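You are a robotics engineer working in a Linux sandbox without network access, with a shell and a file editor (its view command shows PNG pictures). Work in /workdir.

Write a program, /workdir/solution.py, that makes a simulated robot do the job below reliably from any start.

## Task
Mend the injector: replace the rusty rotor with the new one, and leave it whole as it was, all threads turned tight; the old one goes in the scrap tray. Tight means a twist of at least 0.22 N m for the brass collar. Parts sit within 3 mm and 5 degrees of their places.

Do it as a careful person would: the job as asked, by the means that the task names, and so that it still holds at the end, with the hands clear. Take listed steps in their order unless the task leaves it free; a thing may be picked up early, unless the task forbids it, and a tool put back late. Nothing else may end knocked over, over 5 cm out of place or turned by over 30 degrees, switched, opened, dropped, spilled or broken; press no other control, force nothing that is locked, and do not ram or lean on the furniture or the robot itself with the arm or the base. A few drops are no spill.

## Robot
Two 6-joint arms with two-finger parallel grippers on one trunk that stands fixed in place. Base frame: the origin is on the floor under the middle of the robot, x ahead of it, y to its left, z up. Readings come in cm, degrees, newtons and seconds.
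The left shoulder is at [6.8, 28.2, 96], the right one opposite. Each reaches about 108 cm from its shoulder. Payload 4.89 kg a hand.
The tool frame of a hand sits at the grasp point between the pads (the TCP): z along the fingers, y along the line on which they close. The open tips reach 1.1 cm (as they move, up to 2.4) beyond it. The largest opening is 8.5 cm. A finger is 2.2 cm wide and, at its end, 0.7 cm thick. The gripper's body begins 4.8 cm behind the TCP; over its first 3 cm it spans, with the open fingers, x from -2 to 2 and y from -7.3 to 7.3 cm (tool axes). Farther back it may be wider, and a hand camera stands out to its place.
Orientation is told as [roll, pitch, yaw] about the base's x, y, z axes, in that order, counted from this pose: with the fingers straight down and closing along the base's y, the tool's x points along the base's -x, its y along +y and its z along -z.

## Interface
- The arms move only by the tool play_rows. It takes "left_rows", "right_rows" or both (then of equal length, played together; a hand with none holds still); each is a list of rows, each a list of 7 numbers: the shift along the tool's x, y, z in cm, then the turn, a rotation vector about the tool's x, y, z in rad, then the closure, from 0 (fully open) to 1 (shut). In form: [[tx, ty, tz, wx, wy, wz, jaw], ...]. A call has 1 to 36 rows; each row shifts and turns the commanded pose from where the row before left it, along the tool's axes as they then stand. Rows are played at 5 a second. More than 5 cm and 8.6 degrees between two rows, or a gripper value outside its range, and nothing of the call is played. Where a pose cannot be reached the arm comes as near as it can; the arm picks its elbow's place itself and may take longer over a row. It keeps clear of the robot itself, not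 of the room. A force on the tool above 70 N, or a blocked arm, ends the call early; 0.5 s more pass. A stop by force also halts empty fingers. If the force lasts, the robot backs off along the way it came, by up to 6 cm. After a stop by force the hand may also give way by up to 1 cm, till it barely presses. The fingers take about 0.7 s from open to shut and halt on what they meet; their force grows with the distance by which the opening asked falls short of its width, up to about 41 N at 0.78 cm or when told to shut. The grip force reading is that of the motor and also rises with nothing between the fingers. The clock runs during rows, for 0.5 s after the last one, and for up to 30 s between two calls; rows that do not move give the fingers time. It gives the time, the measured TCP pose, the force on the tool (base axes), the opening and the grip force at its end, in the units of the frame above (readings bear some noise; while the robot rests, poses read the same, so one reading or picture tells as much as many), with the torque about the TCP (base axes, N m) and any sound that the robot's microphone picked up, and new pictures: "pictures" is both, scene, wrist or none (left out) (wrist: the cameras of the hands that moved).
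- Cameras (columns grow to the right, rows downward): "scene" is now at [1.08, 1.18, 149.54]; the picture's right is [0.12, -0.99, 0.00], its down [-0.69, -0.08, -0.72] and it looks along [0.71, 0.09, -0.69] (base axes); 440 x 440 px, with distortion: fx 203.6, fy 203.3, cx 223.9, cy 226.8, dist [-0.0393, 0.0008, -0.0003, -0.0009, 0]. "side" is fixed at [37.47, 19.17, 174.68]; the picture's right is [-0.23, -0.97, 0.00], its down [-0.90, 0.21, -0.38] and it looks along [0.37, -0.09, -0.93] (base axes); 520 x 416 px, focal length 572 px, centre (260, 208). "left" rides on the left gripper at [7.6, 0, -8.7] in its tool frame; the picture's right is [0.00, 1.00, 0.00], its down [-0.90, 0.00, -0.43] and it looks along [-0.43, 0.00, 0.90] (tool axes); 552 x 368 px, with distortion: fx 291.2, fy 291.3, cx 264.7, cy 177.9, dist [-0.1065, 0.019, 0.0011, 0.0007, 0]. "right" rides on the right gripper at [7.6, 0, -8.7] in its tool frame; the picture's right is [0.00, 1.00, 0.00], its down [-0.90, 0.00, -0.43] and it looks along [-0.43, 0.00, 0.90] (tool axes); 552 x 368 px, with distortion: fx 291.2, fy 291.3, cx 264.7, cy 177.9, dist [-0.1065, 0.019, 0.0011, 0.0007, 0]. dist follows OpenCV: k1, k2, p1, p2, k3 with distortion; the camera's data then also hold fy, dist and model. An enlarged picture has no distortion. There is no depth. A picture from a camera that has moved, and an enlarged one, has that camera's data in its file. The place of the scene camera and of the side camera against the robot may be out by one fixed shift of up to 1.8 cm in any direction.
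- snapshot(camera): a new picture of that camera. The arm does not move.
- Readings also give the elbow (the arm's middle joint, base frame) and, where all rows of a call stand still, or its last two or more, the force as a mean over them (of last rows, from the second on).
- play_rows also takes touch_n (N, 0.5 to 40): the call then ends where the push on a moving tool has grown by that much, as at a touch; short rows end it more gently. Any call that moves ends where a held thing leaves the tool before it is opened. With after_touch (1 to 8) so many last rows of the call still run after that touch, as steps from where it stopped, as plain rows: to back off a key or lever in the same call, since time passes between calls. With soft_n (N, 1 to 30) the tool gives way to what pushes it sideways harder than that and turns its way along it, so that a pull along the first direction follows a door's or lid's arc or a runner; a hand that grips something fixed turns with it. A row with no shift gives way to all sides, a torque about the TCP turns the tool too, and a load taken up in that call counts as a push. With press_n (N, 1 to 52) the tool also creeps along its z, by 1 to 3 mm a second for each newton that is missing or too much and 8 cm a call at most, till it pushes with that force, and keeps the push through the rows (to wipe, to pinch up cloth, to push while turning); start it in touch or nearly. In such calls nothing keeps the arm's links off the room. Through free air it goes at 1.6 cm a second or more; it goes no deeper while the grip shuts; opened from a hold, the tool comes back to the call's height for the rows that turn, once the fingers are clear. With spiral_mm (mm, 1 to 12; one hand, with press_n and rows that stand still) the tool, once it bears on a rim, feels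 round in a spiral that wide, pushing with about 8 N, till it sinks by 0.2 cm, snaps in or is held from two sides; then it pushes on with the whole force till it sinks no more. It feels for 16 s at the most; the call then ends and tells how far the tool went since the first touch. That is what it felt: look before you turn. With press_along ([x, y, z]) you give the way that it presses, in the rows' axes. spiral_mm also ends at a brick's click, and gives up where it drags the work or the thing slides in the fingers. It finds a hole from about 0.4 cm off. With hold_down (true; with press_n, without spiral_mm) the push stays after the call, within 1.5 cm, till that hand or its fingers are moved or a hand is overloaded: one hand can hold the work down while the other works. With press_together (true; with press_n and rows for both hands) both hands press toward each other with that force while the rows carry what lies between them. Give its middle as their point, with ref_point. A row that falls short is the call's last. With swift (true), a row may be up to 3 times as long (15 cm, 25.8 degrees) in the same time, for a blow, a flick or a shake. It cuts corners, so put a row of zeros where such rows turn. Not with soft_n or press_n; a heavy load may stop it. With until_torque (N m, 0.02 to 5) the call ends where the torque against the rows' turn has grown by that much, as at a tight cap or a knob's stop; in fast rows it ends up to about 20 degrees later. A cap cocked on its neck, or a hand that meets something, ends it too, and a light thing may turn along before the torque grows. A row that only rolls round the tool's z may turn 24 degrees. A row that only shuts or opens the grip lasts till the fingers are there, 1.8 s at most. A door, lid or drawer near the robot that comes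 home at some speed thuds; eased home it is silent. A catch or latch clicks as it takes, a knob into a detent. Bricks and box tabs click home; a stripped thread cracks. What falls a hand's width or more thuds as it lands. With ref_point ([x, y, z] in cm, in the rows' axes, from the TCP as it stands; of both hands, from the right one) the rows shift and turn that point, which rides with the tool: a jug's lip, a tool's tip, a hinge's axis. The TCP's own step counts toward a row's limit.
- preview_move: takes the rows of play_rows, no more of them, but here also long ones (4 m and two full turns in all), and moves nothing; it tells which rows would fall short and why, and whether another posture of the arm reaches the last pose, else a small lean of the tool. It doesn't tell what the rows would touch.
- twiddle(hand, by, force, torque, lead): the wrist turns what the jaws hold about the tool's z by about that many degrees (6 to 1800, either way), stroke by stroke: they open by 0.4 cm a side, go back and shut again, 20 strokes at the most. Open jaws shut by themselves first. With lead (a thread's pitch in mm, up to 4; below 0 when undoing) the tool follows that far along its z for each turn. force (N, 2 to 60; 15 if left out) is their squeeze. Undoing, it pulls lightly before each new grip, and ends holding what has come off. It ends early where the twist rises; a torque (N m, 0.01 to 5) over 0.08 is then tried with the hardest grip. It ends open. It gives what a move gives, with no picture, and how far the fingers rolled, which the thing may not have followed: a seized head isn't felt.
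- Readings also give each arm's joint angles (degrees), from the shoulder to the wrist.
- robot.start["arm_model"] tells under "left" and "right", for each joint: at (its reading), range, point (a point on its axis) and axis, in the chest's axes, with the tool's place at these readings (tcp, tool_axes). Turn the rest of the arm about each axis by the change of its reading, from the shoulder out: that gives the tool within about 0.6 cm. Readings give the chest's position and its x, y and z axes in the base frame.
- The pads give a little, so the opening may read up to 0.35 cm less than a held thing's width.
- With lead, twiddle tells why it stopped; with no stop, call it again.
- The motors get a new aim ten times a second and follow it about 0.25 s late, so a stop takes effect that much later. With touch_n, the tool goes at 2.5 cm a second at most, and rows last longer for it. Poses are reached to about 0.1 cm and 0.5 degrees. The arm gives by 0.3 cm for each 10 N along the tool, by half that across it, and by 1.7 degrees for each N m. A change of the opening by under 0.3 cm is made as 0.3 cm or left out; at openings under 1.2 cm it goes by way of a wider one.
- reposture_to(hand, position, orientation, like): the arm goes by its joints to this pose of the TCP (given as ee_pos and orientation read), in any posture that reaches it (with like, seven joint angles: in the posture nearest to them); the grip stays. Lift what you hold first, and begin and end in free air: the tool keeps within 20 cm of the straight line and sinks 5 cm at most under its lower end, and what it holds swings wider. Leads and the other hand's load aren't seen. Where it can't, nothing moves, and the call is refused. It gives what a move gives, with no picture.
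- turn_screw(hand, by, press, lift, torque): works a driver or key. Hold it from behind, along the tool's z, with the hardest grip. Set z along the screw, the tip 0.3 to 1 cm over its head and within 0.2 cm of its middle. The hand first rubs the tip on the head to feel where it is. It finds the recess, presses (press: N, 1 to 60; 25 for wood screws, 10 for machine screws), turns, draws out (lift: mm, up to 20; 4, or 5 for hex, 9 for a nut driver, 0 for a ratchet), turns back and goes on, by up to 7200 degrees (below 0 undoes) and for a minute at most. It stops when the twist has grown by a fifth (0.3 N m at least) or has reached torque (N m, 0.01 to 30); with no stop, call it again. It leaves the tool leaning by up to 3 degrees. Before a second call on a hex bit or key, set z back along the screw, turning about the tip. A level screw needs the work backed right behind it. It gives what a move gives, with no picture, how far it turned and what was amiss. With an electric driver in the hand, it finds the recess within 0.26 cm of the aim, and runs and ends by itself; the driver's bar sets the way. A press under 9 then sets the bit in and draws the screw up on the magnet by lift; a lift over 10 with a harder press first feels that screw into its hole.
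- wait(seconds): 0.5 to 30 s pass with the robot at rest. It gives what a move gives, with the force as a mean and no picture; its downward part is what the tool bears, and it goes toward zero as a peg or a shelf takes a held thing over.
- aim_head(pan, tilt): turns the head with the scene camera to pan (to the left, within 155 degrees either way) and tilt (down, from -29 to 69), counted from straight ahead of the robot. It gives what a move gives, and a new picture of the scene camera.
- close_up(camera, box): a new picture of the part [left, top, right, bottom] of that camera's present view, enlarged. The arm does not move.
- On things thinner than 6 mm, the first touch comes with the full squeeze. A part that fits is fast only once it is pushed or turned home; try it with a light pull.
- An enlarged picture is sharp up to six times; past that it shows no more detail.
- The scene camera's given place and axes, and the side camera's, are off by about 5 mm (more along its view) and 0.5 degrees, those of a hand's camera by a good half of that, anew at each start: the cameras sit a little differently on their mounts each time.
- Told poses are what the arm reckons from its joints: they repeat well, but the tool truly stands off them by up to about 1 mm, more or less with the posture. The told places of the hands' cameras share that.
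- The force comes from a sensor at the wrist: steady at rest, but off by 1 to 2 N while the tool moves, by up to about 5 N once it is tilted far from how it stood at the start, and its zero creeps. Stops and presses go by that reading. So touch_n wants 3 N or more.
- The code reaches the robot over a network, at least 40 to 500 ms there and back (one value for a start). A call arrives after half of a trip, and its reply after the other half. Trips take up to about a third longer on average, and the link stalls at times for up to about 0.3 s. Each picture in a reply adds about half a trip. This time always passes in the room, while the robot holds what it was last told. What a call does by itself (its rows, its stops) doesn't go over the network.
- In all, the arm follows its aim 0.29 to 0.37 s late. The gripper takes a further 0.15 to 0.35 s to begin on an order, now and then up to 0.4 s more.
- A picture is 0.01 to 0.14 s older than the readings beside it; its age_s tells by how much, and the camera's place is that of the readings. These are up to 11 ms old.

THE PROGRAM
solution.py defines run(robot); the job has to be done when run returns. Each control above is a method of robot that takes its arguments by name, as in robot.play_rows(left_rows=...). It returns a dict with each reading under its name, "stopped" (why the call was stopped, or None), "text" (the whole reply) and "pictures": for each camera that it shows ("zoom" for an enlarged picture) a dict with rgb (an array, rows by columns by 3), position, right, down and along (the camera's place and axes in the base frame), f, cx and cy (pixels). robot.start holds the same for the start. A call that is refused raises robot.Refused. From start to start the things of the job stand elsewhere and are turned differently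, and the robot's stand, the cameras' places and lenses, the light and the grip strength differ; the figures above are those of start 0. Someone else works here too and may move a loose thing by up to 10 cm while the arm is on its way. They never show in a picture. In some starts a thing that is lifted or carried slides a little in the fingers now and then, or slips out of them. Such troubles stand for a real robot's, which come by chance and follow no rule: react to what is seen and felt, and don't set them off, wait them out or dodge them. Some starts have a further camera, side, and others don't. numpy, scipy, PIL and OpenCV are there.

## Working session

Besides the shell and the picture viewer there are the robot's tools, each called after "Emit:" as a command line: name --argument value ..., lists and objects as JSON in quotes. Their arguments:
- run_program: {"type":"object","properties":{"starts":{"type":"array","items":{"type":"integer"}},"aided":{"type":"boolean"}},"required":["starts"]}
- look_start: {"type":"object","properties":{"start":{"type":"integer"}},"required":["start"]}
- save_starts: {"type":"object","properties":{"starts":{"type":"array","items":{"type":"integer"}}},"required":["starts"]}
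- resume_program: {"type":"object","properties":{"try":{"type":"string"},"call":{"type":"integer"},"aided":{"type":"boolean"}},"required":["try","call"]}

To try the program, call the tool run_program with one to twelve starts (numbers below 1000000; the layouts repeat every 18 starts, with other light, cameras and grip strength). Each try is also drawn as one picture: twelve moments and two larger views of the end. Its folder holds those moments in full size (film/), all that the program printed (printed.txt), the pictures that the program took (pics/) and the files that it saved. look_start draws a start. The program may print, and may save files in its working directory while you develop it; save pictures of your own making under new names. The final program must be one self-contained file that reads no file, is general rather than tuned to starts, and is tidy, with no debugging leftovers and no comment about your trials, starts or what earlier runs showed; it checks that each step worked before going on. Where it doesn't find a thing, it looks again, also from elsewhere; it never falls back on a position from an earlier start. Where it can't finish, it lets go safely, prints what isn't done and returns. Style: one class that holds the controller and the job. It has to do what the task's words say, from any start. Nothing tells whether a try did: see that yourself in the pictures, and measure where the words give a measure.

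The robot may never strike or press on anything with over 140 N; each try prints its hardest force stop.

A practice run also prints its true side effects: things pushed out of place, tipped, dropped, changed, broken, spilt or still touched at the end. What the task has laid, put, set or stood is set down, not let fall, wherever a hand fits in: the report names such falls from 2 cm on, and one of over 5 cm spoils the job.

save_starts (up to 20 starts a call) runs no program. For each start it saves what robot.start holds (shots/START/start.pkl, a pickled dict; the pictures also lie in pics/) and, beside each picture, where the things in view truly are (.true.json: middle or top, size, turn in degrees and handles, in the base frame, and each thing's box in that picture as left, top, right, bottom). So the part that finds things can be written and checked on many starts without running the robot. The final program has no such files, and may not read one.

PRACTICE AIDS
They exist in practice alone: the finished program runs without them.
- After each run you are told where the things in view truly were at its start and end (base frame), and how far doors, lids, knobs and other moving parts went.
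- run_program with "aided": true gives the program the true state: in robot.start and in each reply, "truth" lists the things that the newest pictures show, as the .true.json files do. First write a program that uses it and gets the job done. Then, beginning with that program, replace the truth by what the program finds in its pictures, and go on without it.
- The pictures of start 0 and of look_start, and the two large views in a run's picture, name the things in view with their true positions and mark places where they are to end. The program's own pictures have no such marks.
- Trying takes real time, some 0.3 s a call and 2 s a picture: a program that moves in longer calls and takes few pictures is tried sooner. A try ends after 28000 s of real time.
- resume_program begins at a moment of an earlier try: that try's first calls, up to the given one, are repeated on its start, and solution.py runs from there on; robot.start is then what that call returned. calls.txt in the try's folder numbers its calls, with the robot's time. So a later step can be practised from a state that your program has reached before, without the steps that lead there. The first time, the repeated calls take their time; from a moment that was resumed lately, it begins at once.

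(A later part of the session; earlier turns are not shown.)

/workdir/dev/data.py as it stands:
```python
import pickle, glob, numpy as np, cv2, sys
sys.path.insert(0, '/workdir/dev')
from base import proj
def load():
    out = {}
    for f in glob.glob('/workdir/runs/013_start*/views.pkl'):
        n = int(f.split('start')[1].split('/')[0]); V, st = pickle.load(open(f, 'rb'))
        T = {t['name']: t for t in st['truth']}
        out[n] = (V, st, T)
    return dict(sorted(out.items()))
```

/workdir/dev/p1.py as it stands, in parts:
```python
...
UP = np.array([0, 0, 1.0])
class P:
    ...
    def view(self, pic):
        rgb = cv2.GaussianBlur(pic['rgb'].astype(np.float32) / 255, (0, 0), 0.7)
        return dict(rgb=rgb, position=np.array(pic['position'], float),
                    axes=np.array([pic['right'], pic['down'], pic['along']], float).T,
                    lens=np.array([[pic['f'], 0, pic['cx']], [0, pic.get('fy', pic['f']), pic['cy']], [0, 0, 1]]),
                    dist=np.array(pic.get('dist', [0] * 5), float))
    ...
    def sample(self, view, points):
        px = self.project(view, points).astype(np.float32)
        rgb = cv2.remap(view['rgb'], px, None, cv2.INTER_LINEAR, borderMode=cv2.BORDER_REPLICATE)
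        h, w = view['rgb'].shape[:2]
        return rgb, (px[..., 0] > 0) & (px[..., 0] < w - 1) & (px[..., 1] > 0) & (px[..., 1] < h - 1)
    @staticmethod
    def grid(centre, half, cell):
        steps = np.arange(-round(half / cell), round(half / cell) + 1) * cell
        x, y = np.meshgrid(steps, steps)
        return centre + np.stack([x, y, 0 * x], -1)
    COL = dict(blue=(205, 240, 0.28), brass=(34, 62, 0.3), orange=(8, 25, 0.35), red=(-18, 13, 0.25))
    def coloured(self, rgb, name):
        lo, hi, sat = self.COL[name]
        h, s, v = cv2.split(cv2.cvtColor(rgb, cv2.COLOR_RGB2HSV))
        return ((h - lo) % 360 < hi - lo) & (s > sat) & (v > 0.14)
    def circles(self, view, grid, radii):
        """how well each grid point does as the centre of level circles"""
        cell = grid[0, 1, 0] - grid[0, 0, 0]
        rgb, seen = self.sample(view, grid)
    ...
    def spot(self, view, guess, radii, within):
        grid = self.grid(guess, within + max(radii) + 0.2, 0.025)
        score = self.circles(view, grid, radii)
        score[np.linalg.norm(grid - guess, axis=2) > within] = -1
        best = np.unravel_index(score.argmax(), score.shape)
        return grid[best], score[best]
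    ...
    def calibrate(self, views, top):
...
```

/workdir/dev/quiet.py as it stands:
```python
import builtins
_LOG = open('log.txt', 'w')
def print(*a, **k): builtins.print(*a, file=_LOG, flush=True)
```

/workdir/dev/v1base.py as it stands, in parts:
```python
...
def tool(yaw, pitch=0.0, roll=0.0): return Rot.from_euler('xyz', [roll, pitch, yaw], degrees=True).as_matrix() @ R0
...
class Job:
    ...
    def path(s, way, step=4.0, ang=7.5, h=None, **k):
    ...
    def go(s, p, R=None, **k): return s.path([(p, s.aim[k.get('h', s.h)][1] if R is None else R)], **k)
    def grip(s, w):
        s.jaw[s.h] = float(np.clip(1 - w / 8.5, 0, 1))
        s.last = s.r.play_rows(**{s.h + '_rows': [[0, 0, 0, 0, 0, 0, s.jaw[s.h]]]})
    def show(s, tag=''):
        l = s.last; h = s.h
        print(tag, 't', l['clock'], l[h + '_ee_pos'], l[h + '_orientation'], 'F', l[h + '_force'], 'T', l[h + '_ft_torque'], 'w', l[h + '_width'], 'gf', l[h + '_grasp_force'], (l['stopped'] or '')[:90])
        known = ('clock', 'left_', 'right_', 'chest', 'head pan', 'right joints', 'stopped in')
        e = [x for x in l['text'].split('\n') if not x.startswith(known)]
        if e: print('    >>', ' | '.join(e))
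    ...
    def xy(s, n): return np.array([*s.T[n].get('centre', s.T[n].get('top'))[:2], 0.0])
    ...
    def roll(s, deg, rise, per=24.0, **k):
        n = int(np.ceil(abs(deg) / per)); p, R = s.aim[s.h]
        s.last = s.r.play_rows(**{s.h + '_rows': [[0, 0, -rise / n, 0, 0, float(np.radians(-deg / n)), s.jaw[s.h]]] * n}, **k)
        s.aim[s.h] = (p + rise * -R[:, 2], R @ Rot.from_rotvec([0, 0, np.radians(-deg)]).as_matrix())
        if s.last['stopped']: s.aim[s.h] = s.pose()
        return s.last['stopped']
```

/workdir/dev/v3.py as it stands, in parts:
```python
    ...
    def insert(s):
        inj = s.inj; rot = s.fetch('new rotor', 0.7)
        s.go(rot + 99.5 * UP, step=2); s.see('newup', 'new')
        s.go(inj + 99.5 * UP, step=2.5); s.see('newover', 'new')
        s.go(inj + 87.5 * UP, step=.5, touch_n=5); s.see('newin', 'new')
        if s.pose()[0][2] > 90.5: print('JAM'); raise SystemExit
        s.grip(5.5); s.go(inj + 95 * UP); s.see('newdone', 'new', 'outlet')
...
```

View /tmp/m.png

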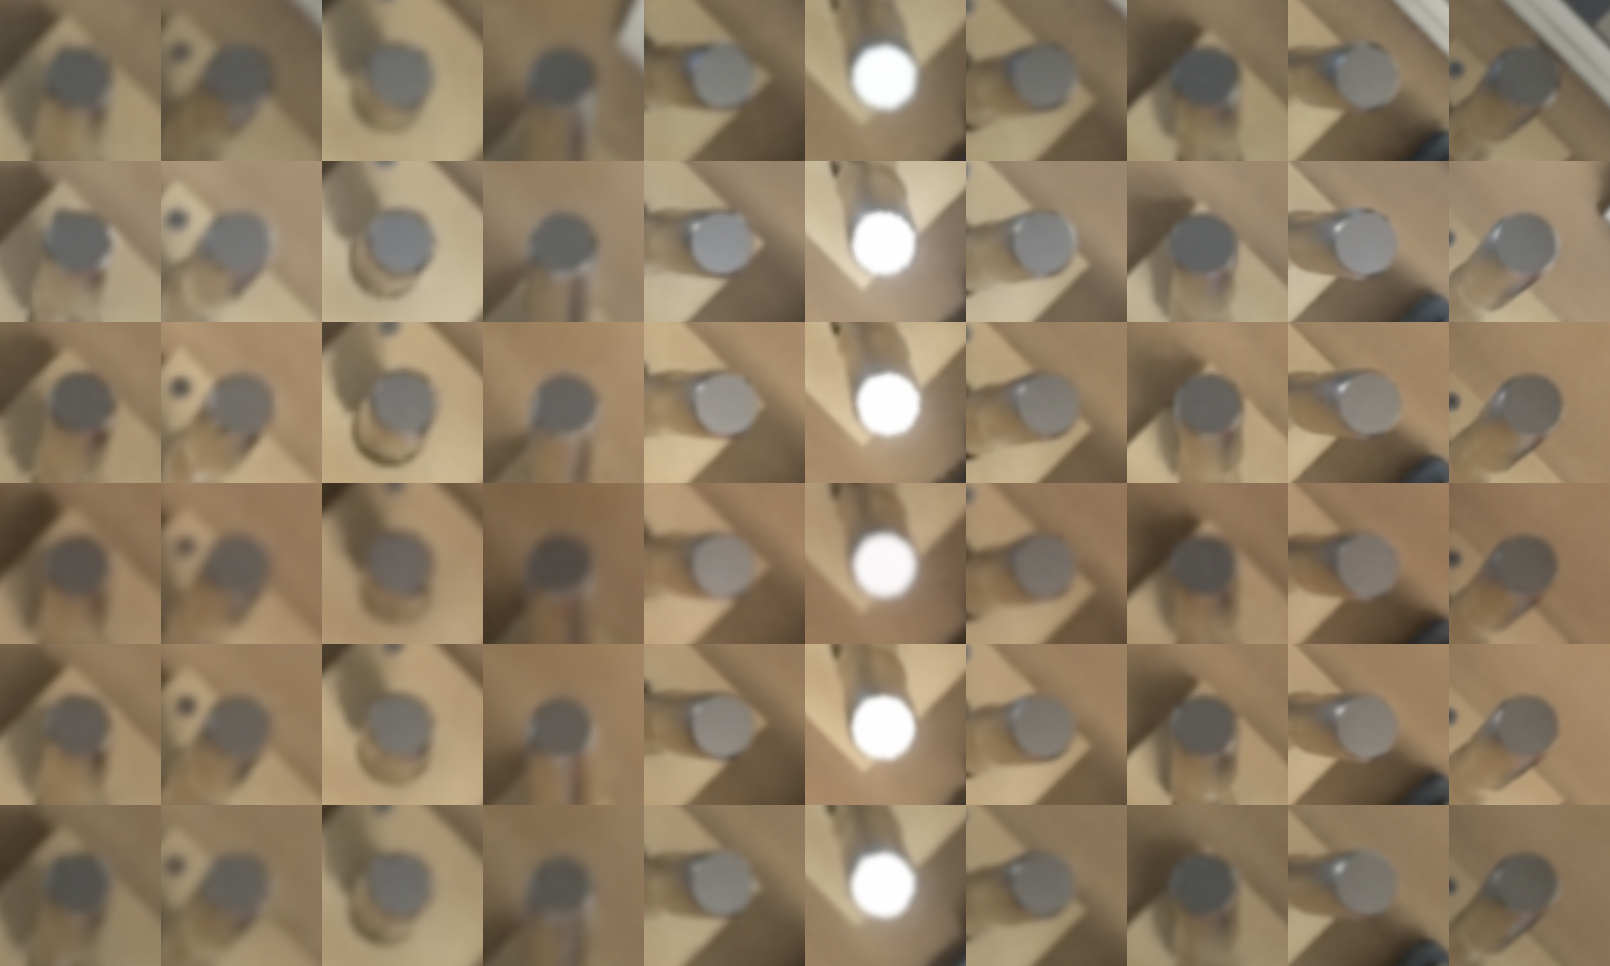

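View /tmp/m2.png

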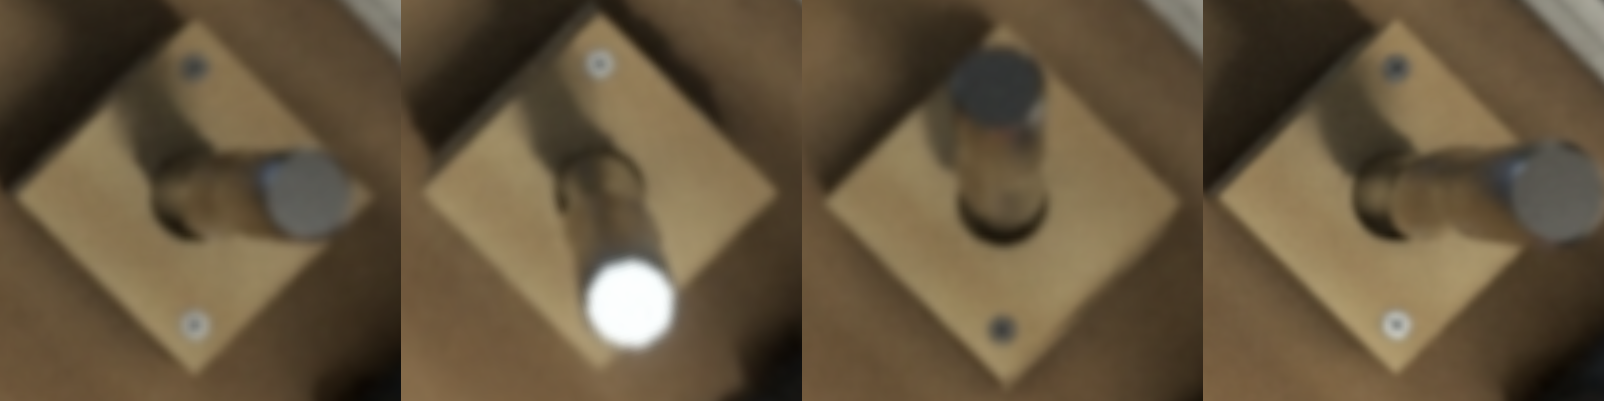

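```bash
cd /workdir && cat >> dev/p1.py <<'E'
    def mean_over(self, image, cell, inner, outer):
        n = int(outer / cell) + 1
        r = np.hypot(*np.meshgrid(*[np.arange(-n, n + 1) * cell] * 2))
        kernel = np.clip((outer - r) / cell + .5, 0, 1) * np.clip((r - inner) / cell + .5 + (inner == 0), 0, 1)
        return cv2.filter2D(image.astype(np.float32), -1, kernel / kernel.sum())
    def warmth(self, rgb): return (rgb[..., 0] - rgb[..., 2]) / (rgb[..., 0] + rgb[..., 2] + 0.05)
    def heads(self, view, grid):
        cell = grid[0, 1, 0] - grid[0, 0, 0]
        rgb, seen = self.sample(view, grid)
        warm = np.clip(self.warmth(rgb), 0, 0.3) / 0.3
        return self.mean_over(warm, cell, 0.9, 1.4) - self.mean_over(warm, cell, 0, 0.75), seen
E
sed -i "s/red=(-18, 13, 0.25))/red=(-18, 13, 0.25), wood=(22, 44, 0.22))/" dev/p1.py
python3 - <<'E'
import sys,time; sys.path.insert(0,'dev')
from data import *; from p1 import *
np.set_printoptions(precision=2,suppress=True,linewidth=220)
D=load(); tiles=[]
for n,(V,st,T) in D.items():
    p=P(); top=np.array(T['brass collar']['centre']); top[2]=91.4
    W=[p.view(v[1]) for v in V]
    r,res,sc=p.calibrate([W[k] for k in (3,4,5,6,7,8,9,10,13)],top+[.3,-.2,.4])
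    rot=np.array(T['new rotor']['centre']); rot[2]=85.2; rot+=r-top
    t=time.time()
    g=p.grid(r-6.2*UP,32,0.15)
    ks=(3,4,5,6)
    HS=[p.heads(W[k],g) for k in ks]; S=np.array([h*s for h,s in HS]); N=sum(s for h,s in HS)
    B=np.array([p.mean_over(p.coloured(p.sample(W[k],g-7.7*UP)[0],'wood'),.15,1.4,3.2)*s for k,(h,s) in zip(ks,HS)])
    s=(S*B).sum(0)/np.maximum(N,3); d=np.linalg.norm(g-rot,axis=2); near=d<1.5
    b=np.unravel_index(np.where(near,s,-1).argmax(),s.shape); f=np.unravel_index(np.where(near,-1,s).argmax(),s.shape)
    print(n,'true',round(s[b],2),S[:,b[0],b[1]],B[:,b[0],b[1]],g[b]-rot,'false',round(s[f],2),g[f]-r,round(time.time()-t,1))
    print('    circ',*[ '%5.2f %5.2f (%.2f)'%(*(q[0]-rot)[:2],q[1]) for q in [p.spot(W[k],rot,[.8],.6) for k in range(14,20)]])
    o=[]
    for k in range(14,20):
        gg=p.grid(rot,2.2,.025); h=p.heads(W[k],gg)[0]; h[np.linalg.norm(gg-rot,axis=2)>.7]=-1; b=np.unravel_index(h.argmax(),h.shape); o.append('%5.2f %5.2f (%.2f)'%(*(gg[b]-rot)[:2],h[b]))
    print('    warm',*o)
E
```

```text
0 true 0.55 [0.59 0.57 0.56 0.59] [0.91 0.95 0.98 1.  ] [ 0.   -0.05  0.  ] false 0.15 [ 3.9  1.2 -6.2] 0.3
    circ -0.05 -0.17 (0.31) -0.03 -0.08 (0.86) -0.05 -0.20 (0.37) -0.10 -0.10 (0.40)  0.03 -0.12 (0.41)  0.03 -0.25 (0.24)
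    warm -0.10 -0.15 (0.69) -0.03 -0.12 (0.63) -0.10 -0.15 (0.65) -0.05 -0.10 (0.70) -0.12 -0.15 (0.64) -0.20 -0.05 (0.53)
1 true 0.52 [0.55 0.55 0.55 0.56] [0.9  0.94 0.96 1.  ] [0.   0.05 0.  ] false 0.18 [ -0.6  -31.95  -6.2 ] 0.2
    circ -0.05 -0.03 (0.42) -0.05  0.05 (0.74) -0.03 -0.05 (0.37) -0.17  0.05 (0.35) -0.05  0.00 (0.40) -0.15  0.05 (0.39)
    warm -0.10  0.03 (0.67) -0.05 -0.03 (0.48) -0.10  0.03 (0.64) -0.12  0.07 (0.66) -0.15  0.00 (0.66) -0.17  0.07 (0.59)
2 true 0.56 [0.55 0.55 0.58 0.61] [0.94 0.98 0.96 1.  ] [-0.05  0.05  0.  ] false 0.17 [ 3.6  -1.35 -6.2 ] 0.3
    circ  0.08  0.00 (0.42)  0.08  0.05 (0.80)  0.03 -0.05 (0.37) -0.03  0.02 (0.37)  0.03 -0.05 (0.41)  0.00  0.02 (0.44)
    warm  0.00  0.02 (0.68)  0.05  0.00 (0.66) -0.03  0.00 (0.63)  0.00  0.05 (0.67) -0.08  0.00 (0.65) -0.05  0.07 (0.61)
3 true 0.49 [0.49 0.47 0.53 0.5 ] [0.96 0.98 0.99 1.  ] [-0.15  0.05  0.  ] false 0.19 [ 3.3 -1.2 -6.2] 0.3
    circ  0.00  0.05 (0.42) -0.03  0.05 (0.85)  0.00  0.15 (0.36) -0.12  0.02 (0.41)  0.00  0.02 (0.46) -0.12  0.05 (0.43)
    warm -0.05  0.05 (0.66) -0.03  0.02 (0.77) -0.08  0.05 (0.60) -0.10  0.02 (0.63) -0.10  0.00 (0.62) -0.17  0.07 (0.58)
4 true 0.51 [0.51 0.5  0.56 0.54] [0.94 0.97 0.99 1.  ] [0.   0.05 0.  ] false 0.19 [ 3.3 -1.2 -6.2] 0.2
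    circ -0.03 -0.02 (0.41) -0.05  0.07 (0.81)  0.00  0.12 (0.33) -0.12  0.00 (0.46) -0.03  0.02 (0.39) -0.10  0.02 (0.44)
    warm -0.10  0.02 (0.67) -0.08  0.05 (0.77) -0.15  0.02 (0.62) -0.10  0.05 (0.63) -0.12  0.02 (0.64) -0.17  0.05 (0.59)
5 true 0.51 [0.54 0.52 0.56 0.49] [0.93 0.97 0.97 1.  ] [-0.15 -0.05  0.  ] false 0.17 [ 3.6 -1.2 -6.2] 0.2
    circ -0.02 -0.10 (0.42) -0.05  0.00 (0.85) -0.10 -0.15 (0.31) -0.15 -0.05 (0.50) -0.08 -0.10 (0.38) -0.15 -0.05 (0.41)
    warm -0.10 -0.07 (0.67) -0.08 -0.05 (0.61) -0.12 -0.07 (0.61) -0.10 -0.02 (0.69) -0.15 -0.10 (0.64) -0.17 -0.02 (0.58)
6 true 0.53 [0.55 0.51 0.57 0.54] [0.93 0.97 0.99 1.  ] [-0.05  0.05  0.  ] false 0.18 [ 3.45 -1.2  -6.2 ] 0.3
    circ  0.05 -0.03 (0.42)  0.08  0.05 (0.83)  0.10  0.10 (0.39) -0.05  0.03 (0.44)  0.05  0.00 (0.46)  0.02  0.05 (0.43)
    warm  0.00  0.00 (0.70)  0.08  0.03 (0.69) -0.02  0.03 (0.65) -0.02  0.03 (0.71) -0.02  0.03 (0.69) -0.05  0.07 (0.62)
7 true 0.6 [0.62 0.62 0.57 0.7 ] [0.92 0.96 0.97 1.  ] [-0.15  0.05  0.  ] false 0.18 [10.05 25.35 -6.2 ] 0.4
    circ -0.12 -0.03 (0.40) -0.08  0.07 (0.72) -0.08  0.00 (0.36) -0.15  0.03 (0.44) -0.05  0.03 (0.40) -0.12  0.07 (0.42)
    warm -0.17  0.03 (0.67) -0.10  0.03 (0.71) -0.20  0.03 (0.64) -0.12  0.05 (0.75) -0.20  0.03 (0.65) -0.23  0.10 (0.69)
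9 true 0.55 [0.55 0.52 0.53 0.64] [0.94 0.97 0.99 1.  ] [-0.15  0.05  0.  ] false 0.18 [13.05 22.35 -6.2 ] 0.3
    circ  0.00 -0.05 (0.40) -0.03  0.02 (0.81)  0.05  0.10 (0.29) -0.10  0.02 (0.38) -0.03 -0.02 (0.38) -0.10  0.02 (0.36)
    warm -0.10 -0.02 (0.64) -0.03  0.00 (0.87) -0.10  0.02 (0.61) -0.05  0.05 (0.66) -0.15 -0.05 (0.60) -0.15  0.05 (0.59)
10 true 0.47 [0.46 0.46 0.52 0.45] [0.98 1.   1.   1.  ] [0.1  0.05 0.  ] false 0.22 [24.  -0.9 -6.2] 0.2
    circ  0.10 -0.02 (0.52)  0.08  0.07 (0.83)  0.10 -0.05 (0.34) -0.08  0.02 (0.41)  0.08  0.00 (0.37) -0.03  0.02 (0.34)
    warm  0.00  0.00 (0.59)  0.08  0.05 (0.81) -0.05 -0.02 (0.54)  0.00  0.02 (0.58) -0.10 -0.05 (0.53) -0.12  0.10 (0.47)
```

```bash
cd /workdir
cat > dev/tq.py <<'E'
    def job(s):
        s.T = {t['name']: t for t in s.r.start['truth']}
        inj = s.xy('brass collar')
        s.go([42, 45, 115], h='left')
        s.path([(inj + 104 * UP - [6, 0, 0], tool(0)), (inj + 96 * UP, tool(60))]); s.grip(6.8)
        s.go(inj + 87.1 * UP, step=2, touch_n=6); s.show('open'); s.grip(0); s.show('shut')
        def one(d):
            s.roll(d, 0, per=3)
            r = s.r.snapshot(camera='right'); T = {t['name']: t for t in r['truth']}
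            e = [x for x in s.last['text'].split('\n') if 'crack' in x or 'sound' in x or 'hear' in x]
            print('step', d, 'yaw', s.last['right_orientation'][2], 'collar', T['brass collar']['yaw'], 'Tz', s.last['right_ft_torque'][2], 'F', s.last['right_force'], e)
            return e
        for i in range(10): one(6)
        for i in range(26):
            if one(-6): break
        one(-6); one(-6)
        s.grip(8); s.go(inj + 100 * UP)
def run(robot): Job(robot).job()
E
cat dev/quiet.py dev/v1base.py dev/tq.py > solution.py
```

```text
(no output)
```

Emit:
run_program --starts '[0,3,5,8]' --aided true

```text
start 0: the program ran to its end; ended at 63 s after 83 calls; force stops 0; side effects: none; picture: runs/014_start0/film.png
truly, at the start (base frame, cm): new rotor middle [64.0, -6.7, 79.6], turned -135.0 degrees; injector outlet middle [74.2, 4.2, 88.6], turned -135.0 degrees; brass collar middle [74.2, 4.2, 85.7], turned -135.0 degrees; worm scrap top [72.8, 23.3, 74.4], turned -133.0 degrees; scrap tray middle [72.8, 23.3, 75.7], turned -133.0 degrees
truly, at the end (base frame, cm): new rotor middle [64.0, -6.7, 79.6], turned -135.0 degrees; injector outlet middle [74.2, 4.2, 88.6], turned -135.0 degrees; brass collar middle [74.2, 4.2, 85.7], turned -135.0 degrees; worm scrap top [72.8, 23.3, 74.4], turned -133.0 degrees; injector leaflet middle [88.1, -6.6, 87.3], turned -135.0 degrees; scrap tray middle [72.8, 23.3, 75.7], turned -133.0 degrees; air vent middle [99.8, 29.0, 77.8], turned -135.0 degrees; blue thermometer middle [94.8, 34.0, 75.6], turned -135.0 degrees; red thermometer middle [89.9, 38.9, 75.6], turned -135.0 degrees

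start 3: the program ran to its end; ended at 72 s after 83 calls; force stops 0; side effects: none; picture: runs/014_start3/film.png
truly, at the start (base frame, cm): new rotor middle [71.1, -20.9, 79.6], turned -135.0 degrees; injector outlet middle [81.3, -9.9, 88.6], turned -135.0 degrees; brass collar middle [81.3, -9.9, 85.7], turned -135.0 degrees; worm scrap top [79.9, 9.2, 74.4], turned -133.0 degrees
truly, at the end (base frame, cm): new rotor middle [71.1, -20.9, 79.6], turned -135.0 degrees; injector outlet middle [81.3, -9.9, 88.6], turned -135.0 degrees; brass collar middle [81.3, -9.9, 85.7], turned -135.0 degrees; worm scrap top [79.9, 9.2, 74.4], turned -133.0 degrees; injector leaflet middle [99.9, -29.2, 87.3], turned -129.0 degrees; scrap tray middle [79.9, 9.2, 75.7], turned -133.0 degrees; air vent middle [106.8, 14.9, 77.8], turned -135.0 degrees; blue thermometer middle [101.9, 19.8, 75.6], turned -135.0 degrees; red thermometer middle [96.9, 24.8, 75.6], turned -135.0 degrees

start 5: the program ran to its end; ended at 91 s after 83 calls; force stops 0; side effects: none; picture: runs/014_start5/film.png
truly, at the start (base frame, cm): new rotor middle [53.4, -17.3, 79.6], turned -135.0 degrees; injector outlet middle [63.6, -6.4, 88.6], turned -135.0 degrees; brass collar middle [63.6, -6.4, 85.7], turned -135.0 degrees; worm scrap top [62.2, 12.7, 74.4], turned -133.0 degrees; injector leaflet middle [80.6, -22.0, 87.3], turned -129.0 degrees; scrap tray middle [62.2, 12.7, 75.7], turned -133.0 degrees
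truly, at the end (base frame, cm): new rotor middle [53.4, -17.3, 79.6], turned -135.0 degrees; injector outlet middle [63.6, -6.4, 88.6], turned -135.0 degrees; brass collar middle [63.6, -6.4, 85.7], turned -135.0 degrees; worm scrap top [62.2, 12.7, 74.4], turned -133.0 degrees; injector leaflet middle [80.6, -22.0, 87.3], turned -129.0 degrees; scrap tray middle [62.2, 12.7, 75.7], turned -133.0 degrees; air vent middle [89.2, 18.4, 77.8], turned -135.0 degrees; blue thermometer middle [84.2, 23.4, 75.6], turned -135.0 degrees; red thermometer middle [79.3, 28.3, 75.6], turned -135.0 degrees

start 8: the program ran to its end; ended at 75 s after 83 calls; force stops 0; side effects: none; picture: runs/014_start8/film.png
truly, at the start (base frame, cm): new rotor middle [71.1, -13.8, 79.6], turned -135.0 degrees; injector outlet middle [81.3, -2.8, 88.6], turned -135.0 degrees; brass collar middle [81.3, -2.8, 85.7], turned -135.0 degrees; worm scrap top [79.9, 16.2, 74.4], turned -133.0 degrees
truly, at the end (base frame, cm): new rotor middle [71.1, -13.8, 79.6], turned -135.0 degrees; injector outlet middle [81.3, -2.8, 88.6], turned -135.0 degrees; brass collar middle [81.3, -2.8, 85.7], turned -135.0 degrees; worm scrap top [79.9, 16.2, 74.4], turned -133.0 degrees; injector leaflet middle [94.2, -16.8, 87.3], turned -131.0 degrees; scrap tray middle [79.9, 16.2, 75.7], turned -133.0 degrees; air vent middle [106.8, 22.0, 77.8], turned -135.0 degrees; blue thermometer middle [101.9, 26.9, 75.6], turned -135.0 degrees; red thermometer middle [97.0, 31.9, 75.6], turned -135.0 degrees
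```

```bash
cd /workdir && for n in 0 3 5 8; do grep shut runs/014_start$n/log.txt | cut -c1-150;  awk '/^step/{printf "%s/%s/%s%s  ", int($4), int($6), $8, ($13=="[]"?"":$0)}END{print ""}' runs/014_start$n/log.txt; done
```

```text
shut t 13.4 [74.15, 4.29, 87.08] [0.1, 0.0, 60.0] F [-3.3, 1.9, -0.3] T [-0.05, -0.02, 0.01] w 5.59 gf 40.4 
65/-130/-0.39  71/-124/-0.28  77/-117/-0.2  83/-111/-0.11  90/-105/-0.04  95/-99/-0.04  101/-93/-0.06  108/-87/-0.05  113/-81/-0.03  119/-75/-0.03  114/-81/0.07  108/-87/0.05  102/-93/0.05  96/-99/0.06  90/-105/0.05  84/-111/0.11  78/-116/0.21  72/-122/0.3  66/-128/0.4  61/-134/0.41  54/-135/0.42  48/-135/0.13  44/-135/1.06  37/-135/0.81  31/-135/0.57  24/-135/0.16  19/-135/0.74  13/-135/0.84  7/-135/0.64  0/-135/0.38  -5/-135/0.17  -10/-135/0.97  -16/-135/0.71  -22/-135/0.45  -29/-135/0.13  -34/-135/1.01  -40/-135/0.8  -47/-135/0.51  
shut t 14.2 [81.3, -9.91, 87.16] [0.1, 0.1, 60.0] F [-0.4, -0.3, 0.1] T [0.04, -0.05, -0.01] w 5.59 gf 25.8 
65/-130/-0.41  71/-123/-0.31  77/-117/-0.23  83/-111/-0.14  90/-105/-0.04  96/-99/-0.06  101/-93/-0.05  107/-87/-0.06  114/-81/-0.06  120/-75/-0.05  114/-81/0.06  108/-87/0.03  102/-93/0.05  96/-99/0.05  90/-105/0.04  84/-111/0.11  78/-117/0.18  72/-122/0.28  66/-128/0.37  60/-134/0.39  54/-135/0.42  48/-135/0.13  43/-135/0.67  37/-135/0.6  30/-135/0.42  24/-135/0.26  18/-135/0.51  13/-135/0.61  6/-135/0.46  0/-135/0.33  -5/-135/0.14  -10/-135/0.72  -17/-135/0.51  -23/-135/0.38  -29/-135/0.15  -34/-135/0.72  -40/-135/0.59  -47/-135/0.43  
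shut t 14.9 [63.64, -6.41, 87.11] [0.1, 0.1, 60.2] F [-0.1, -0.7, -0.2] T [0.09, 0.0, 0.01] w 5.59 gf 32.1 
65/-135/-0.17  71/-135/-0.4  77/-128/-0.38  83/-122/-0.3  89/-116/-0.2  95/-110/-0.1  101/-104/-0.07  107/-98/-0.05  113/-92/-0.05  119/-86/-0.06  114/-92/0.04  108/-98/0.04  102/-104/0.05  96/-109/0.09  90/-116/0.19  84/-121/0.26  78/-127/0.35  72/-133/0.4  67/-135/0.7  61/-135/0.56  54/-135/0.32  48/-135/0.06  43/-135/0.71  36/-135/0.62  30/-135/0.36  24/-135/0.21  19/-135/0.52  13/-135/0.61  7/-135/0.5  0/-135/0.19  -5/-135/0.11  -10/-135/0.75  -17/-135/0.42  -23/-135/0.25  -30/-135/0.03  -34/-135/0.74  -41/-135/0.58  -47/-135/0.38  
shut t 14.4 [81.33, -2.8, 87.17] [-0.3, -0.1, 59.9] F [4.4, 0.9, 1.2] T [0.03, 0.06, 0.02] w 5.6 gf 25.0 
65/-130/-0.39  71/-130/-0.11  77/-129/-0.37  83/-122/-0.29  89/-116/-0.17  95/-110/-0.1  101/-104/-0.02  107/-98/-0.04  113/-92/-0.03  119/-86/-0.05  114/-92/0.06  108/-98/0.06  102/-104/0.07  96/-110/0.11  90/-115/0.22  84/-121/0.28  78/-127/0.37  72/-133/0.4  67/-135/0.71  61/-135/0.58  54/-135/0.42  48/-135/0.17  43/-135/0.71  37/-135/0.6  30/-135/0.43  24/-135/0.32  18/-135/0.52  13/-135/0.6  7/-135/0.5  0/-135/0.32  -5/-135/0.15  -10/-135/0.71  -16/-135/0.54  -23/-135/0.39  -29/-135/0.2  -34/-135/0.71  -41/-135/0.55  -47/-135/0.4  
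```

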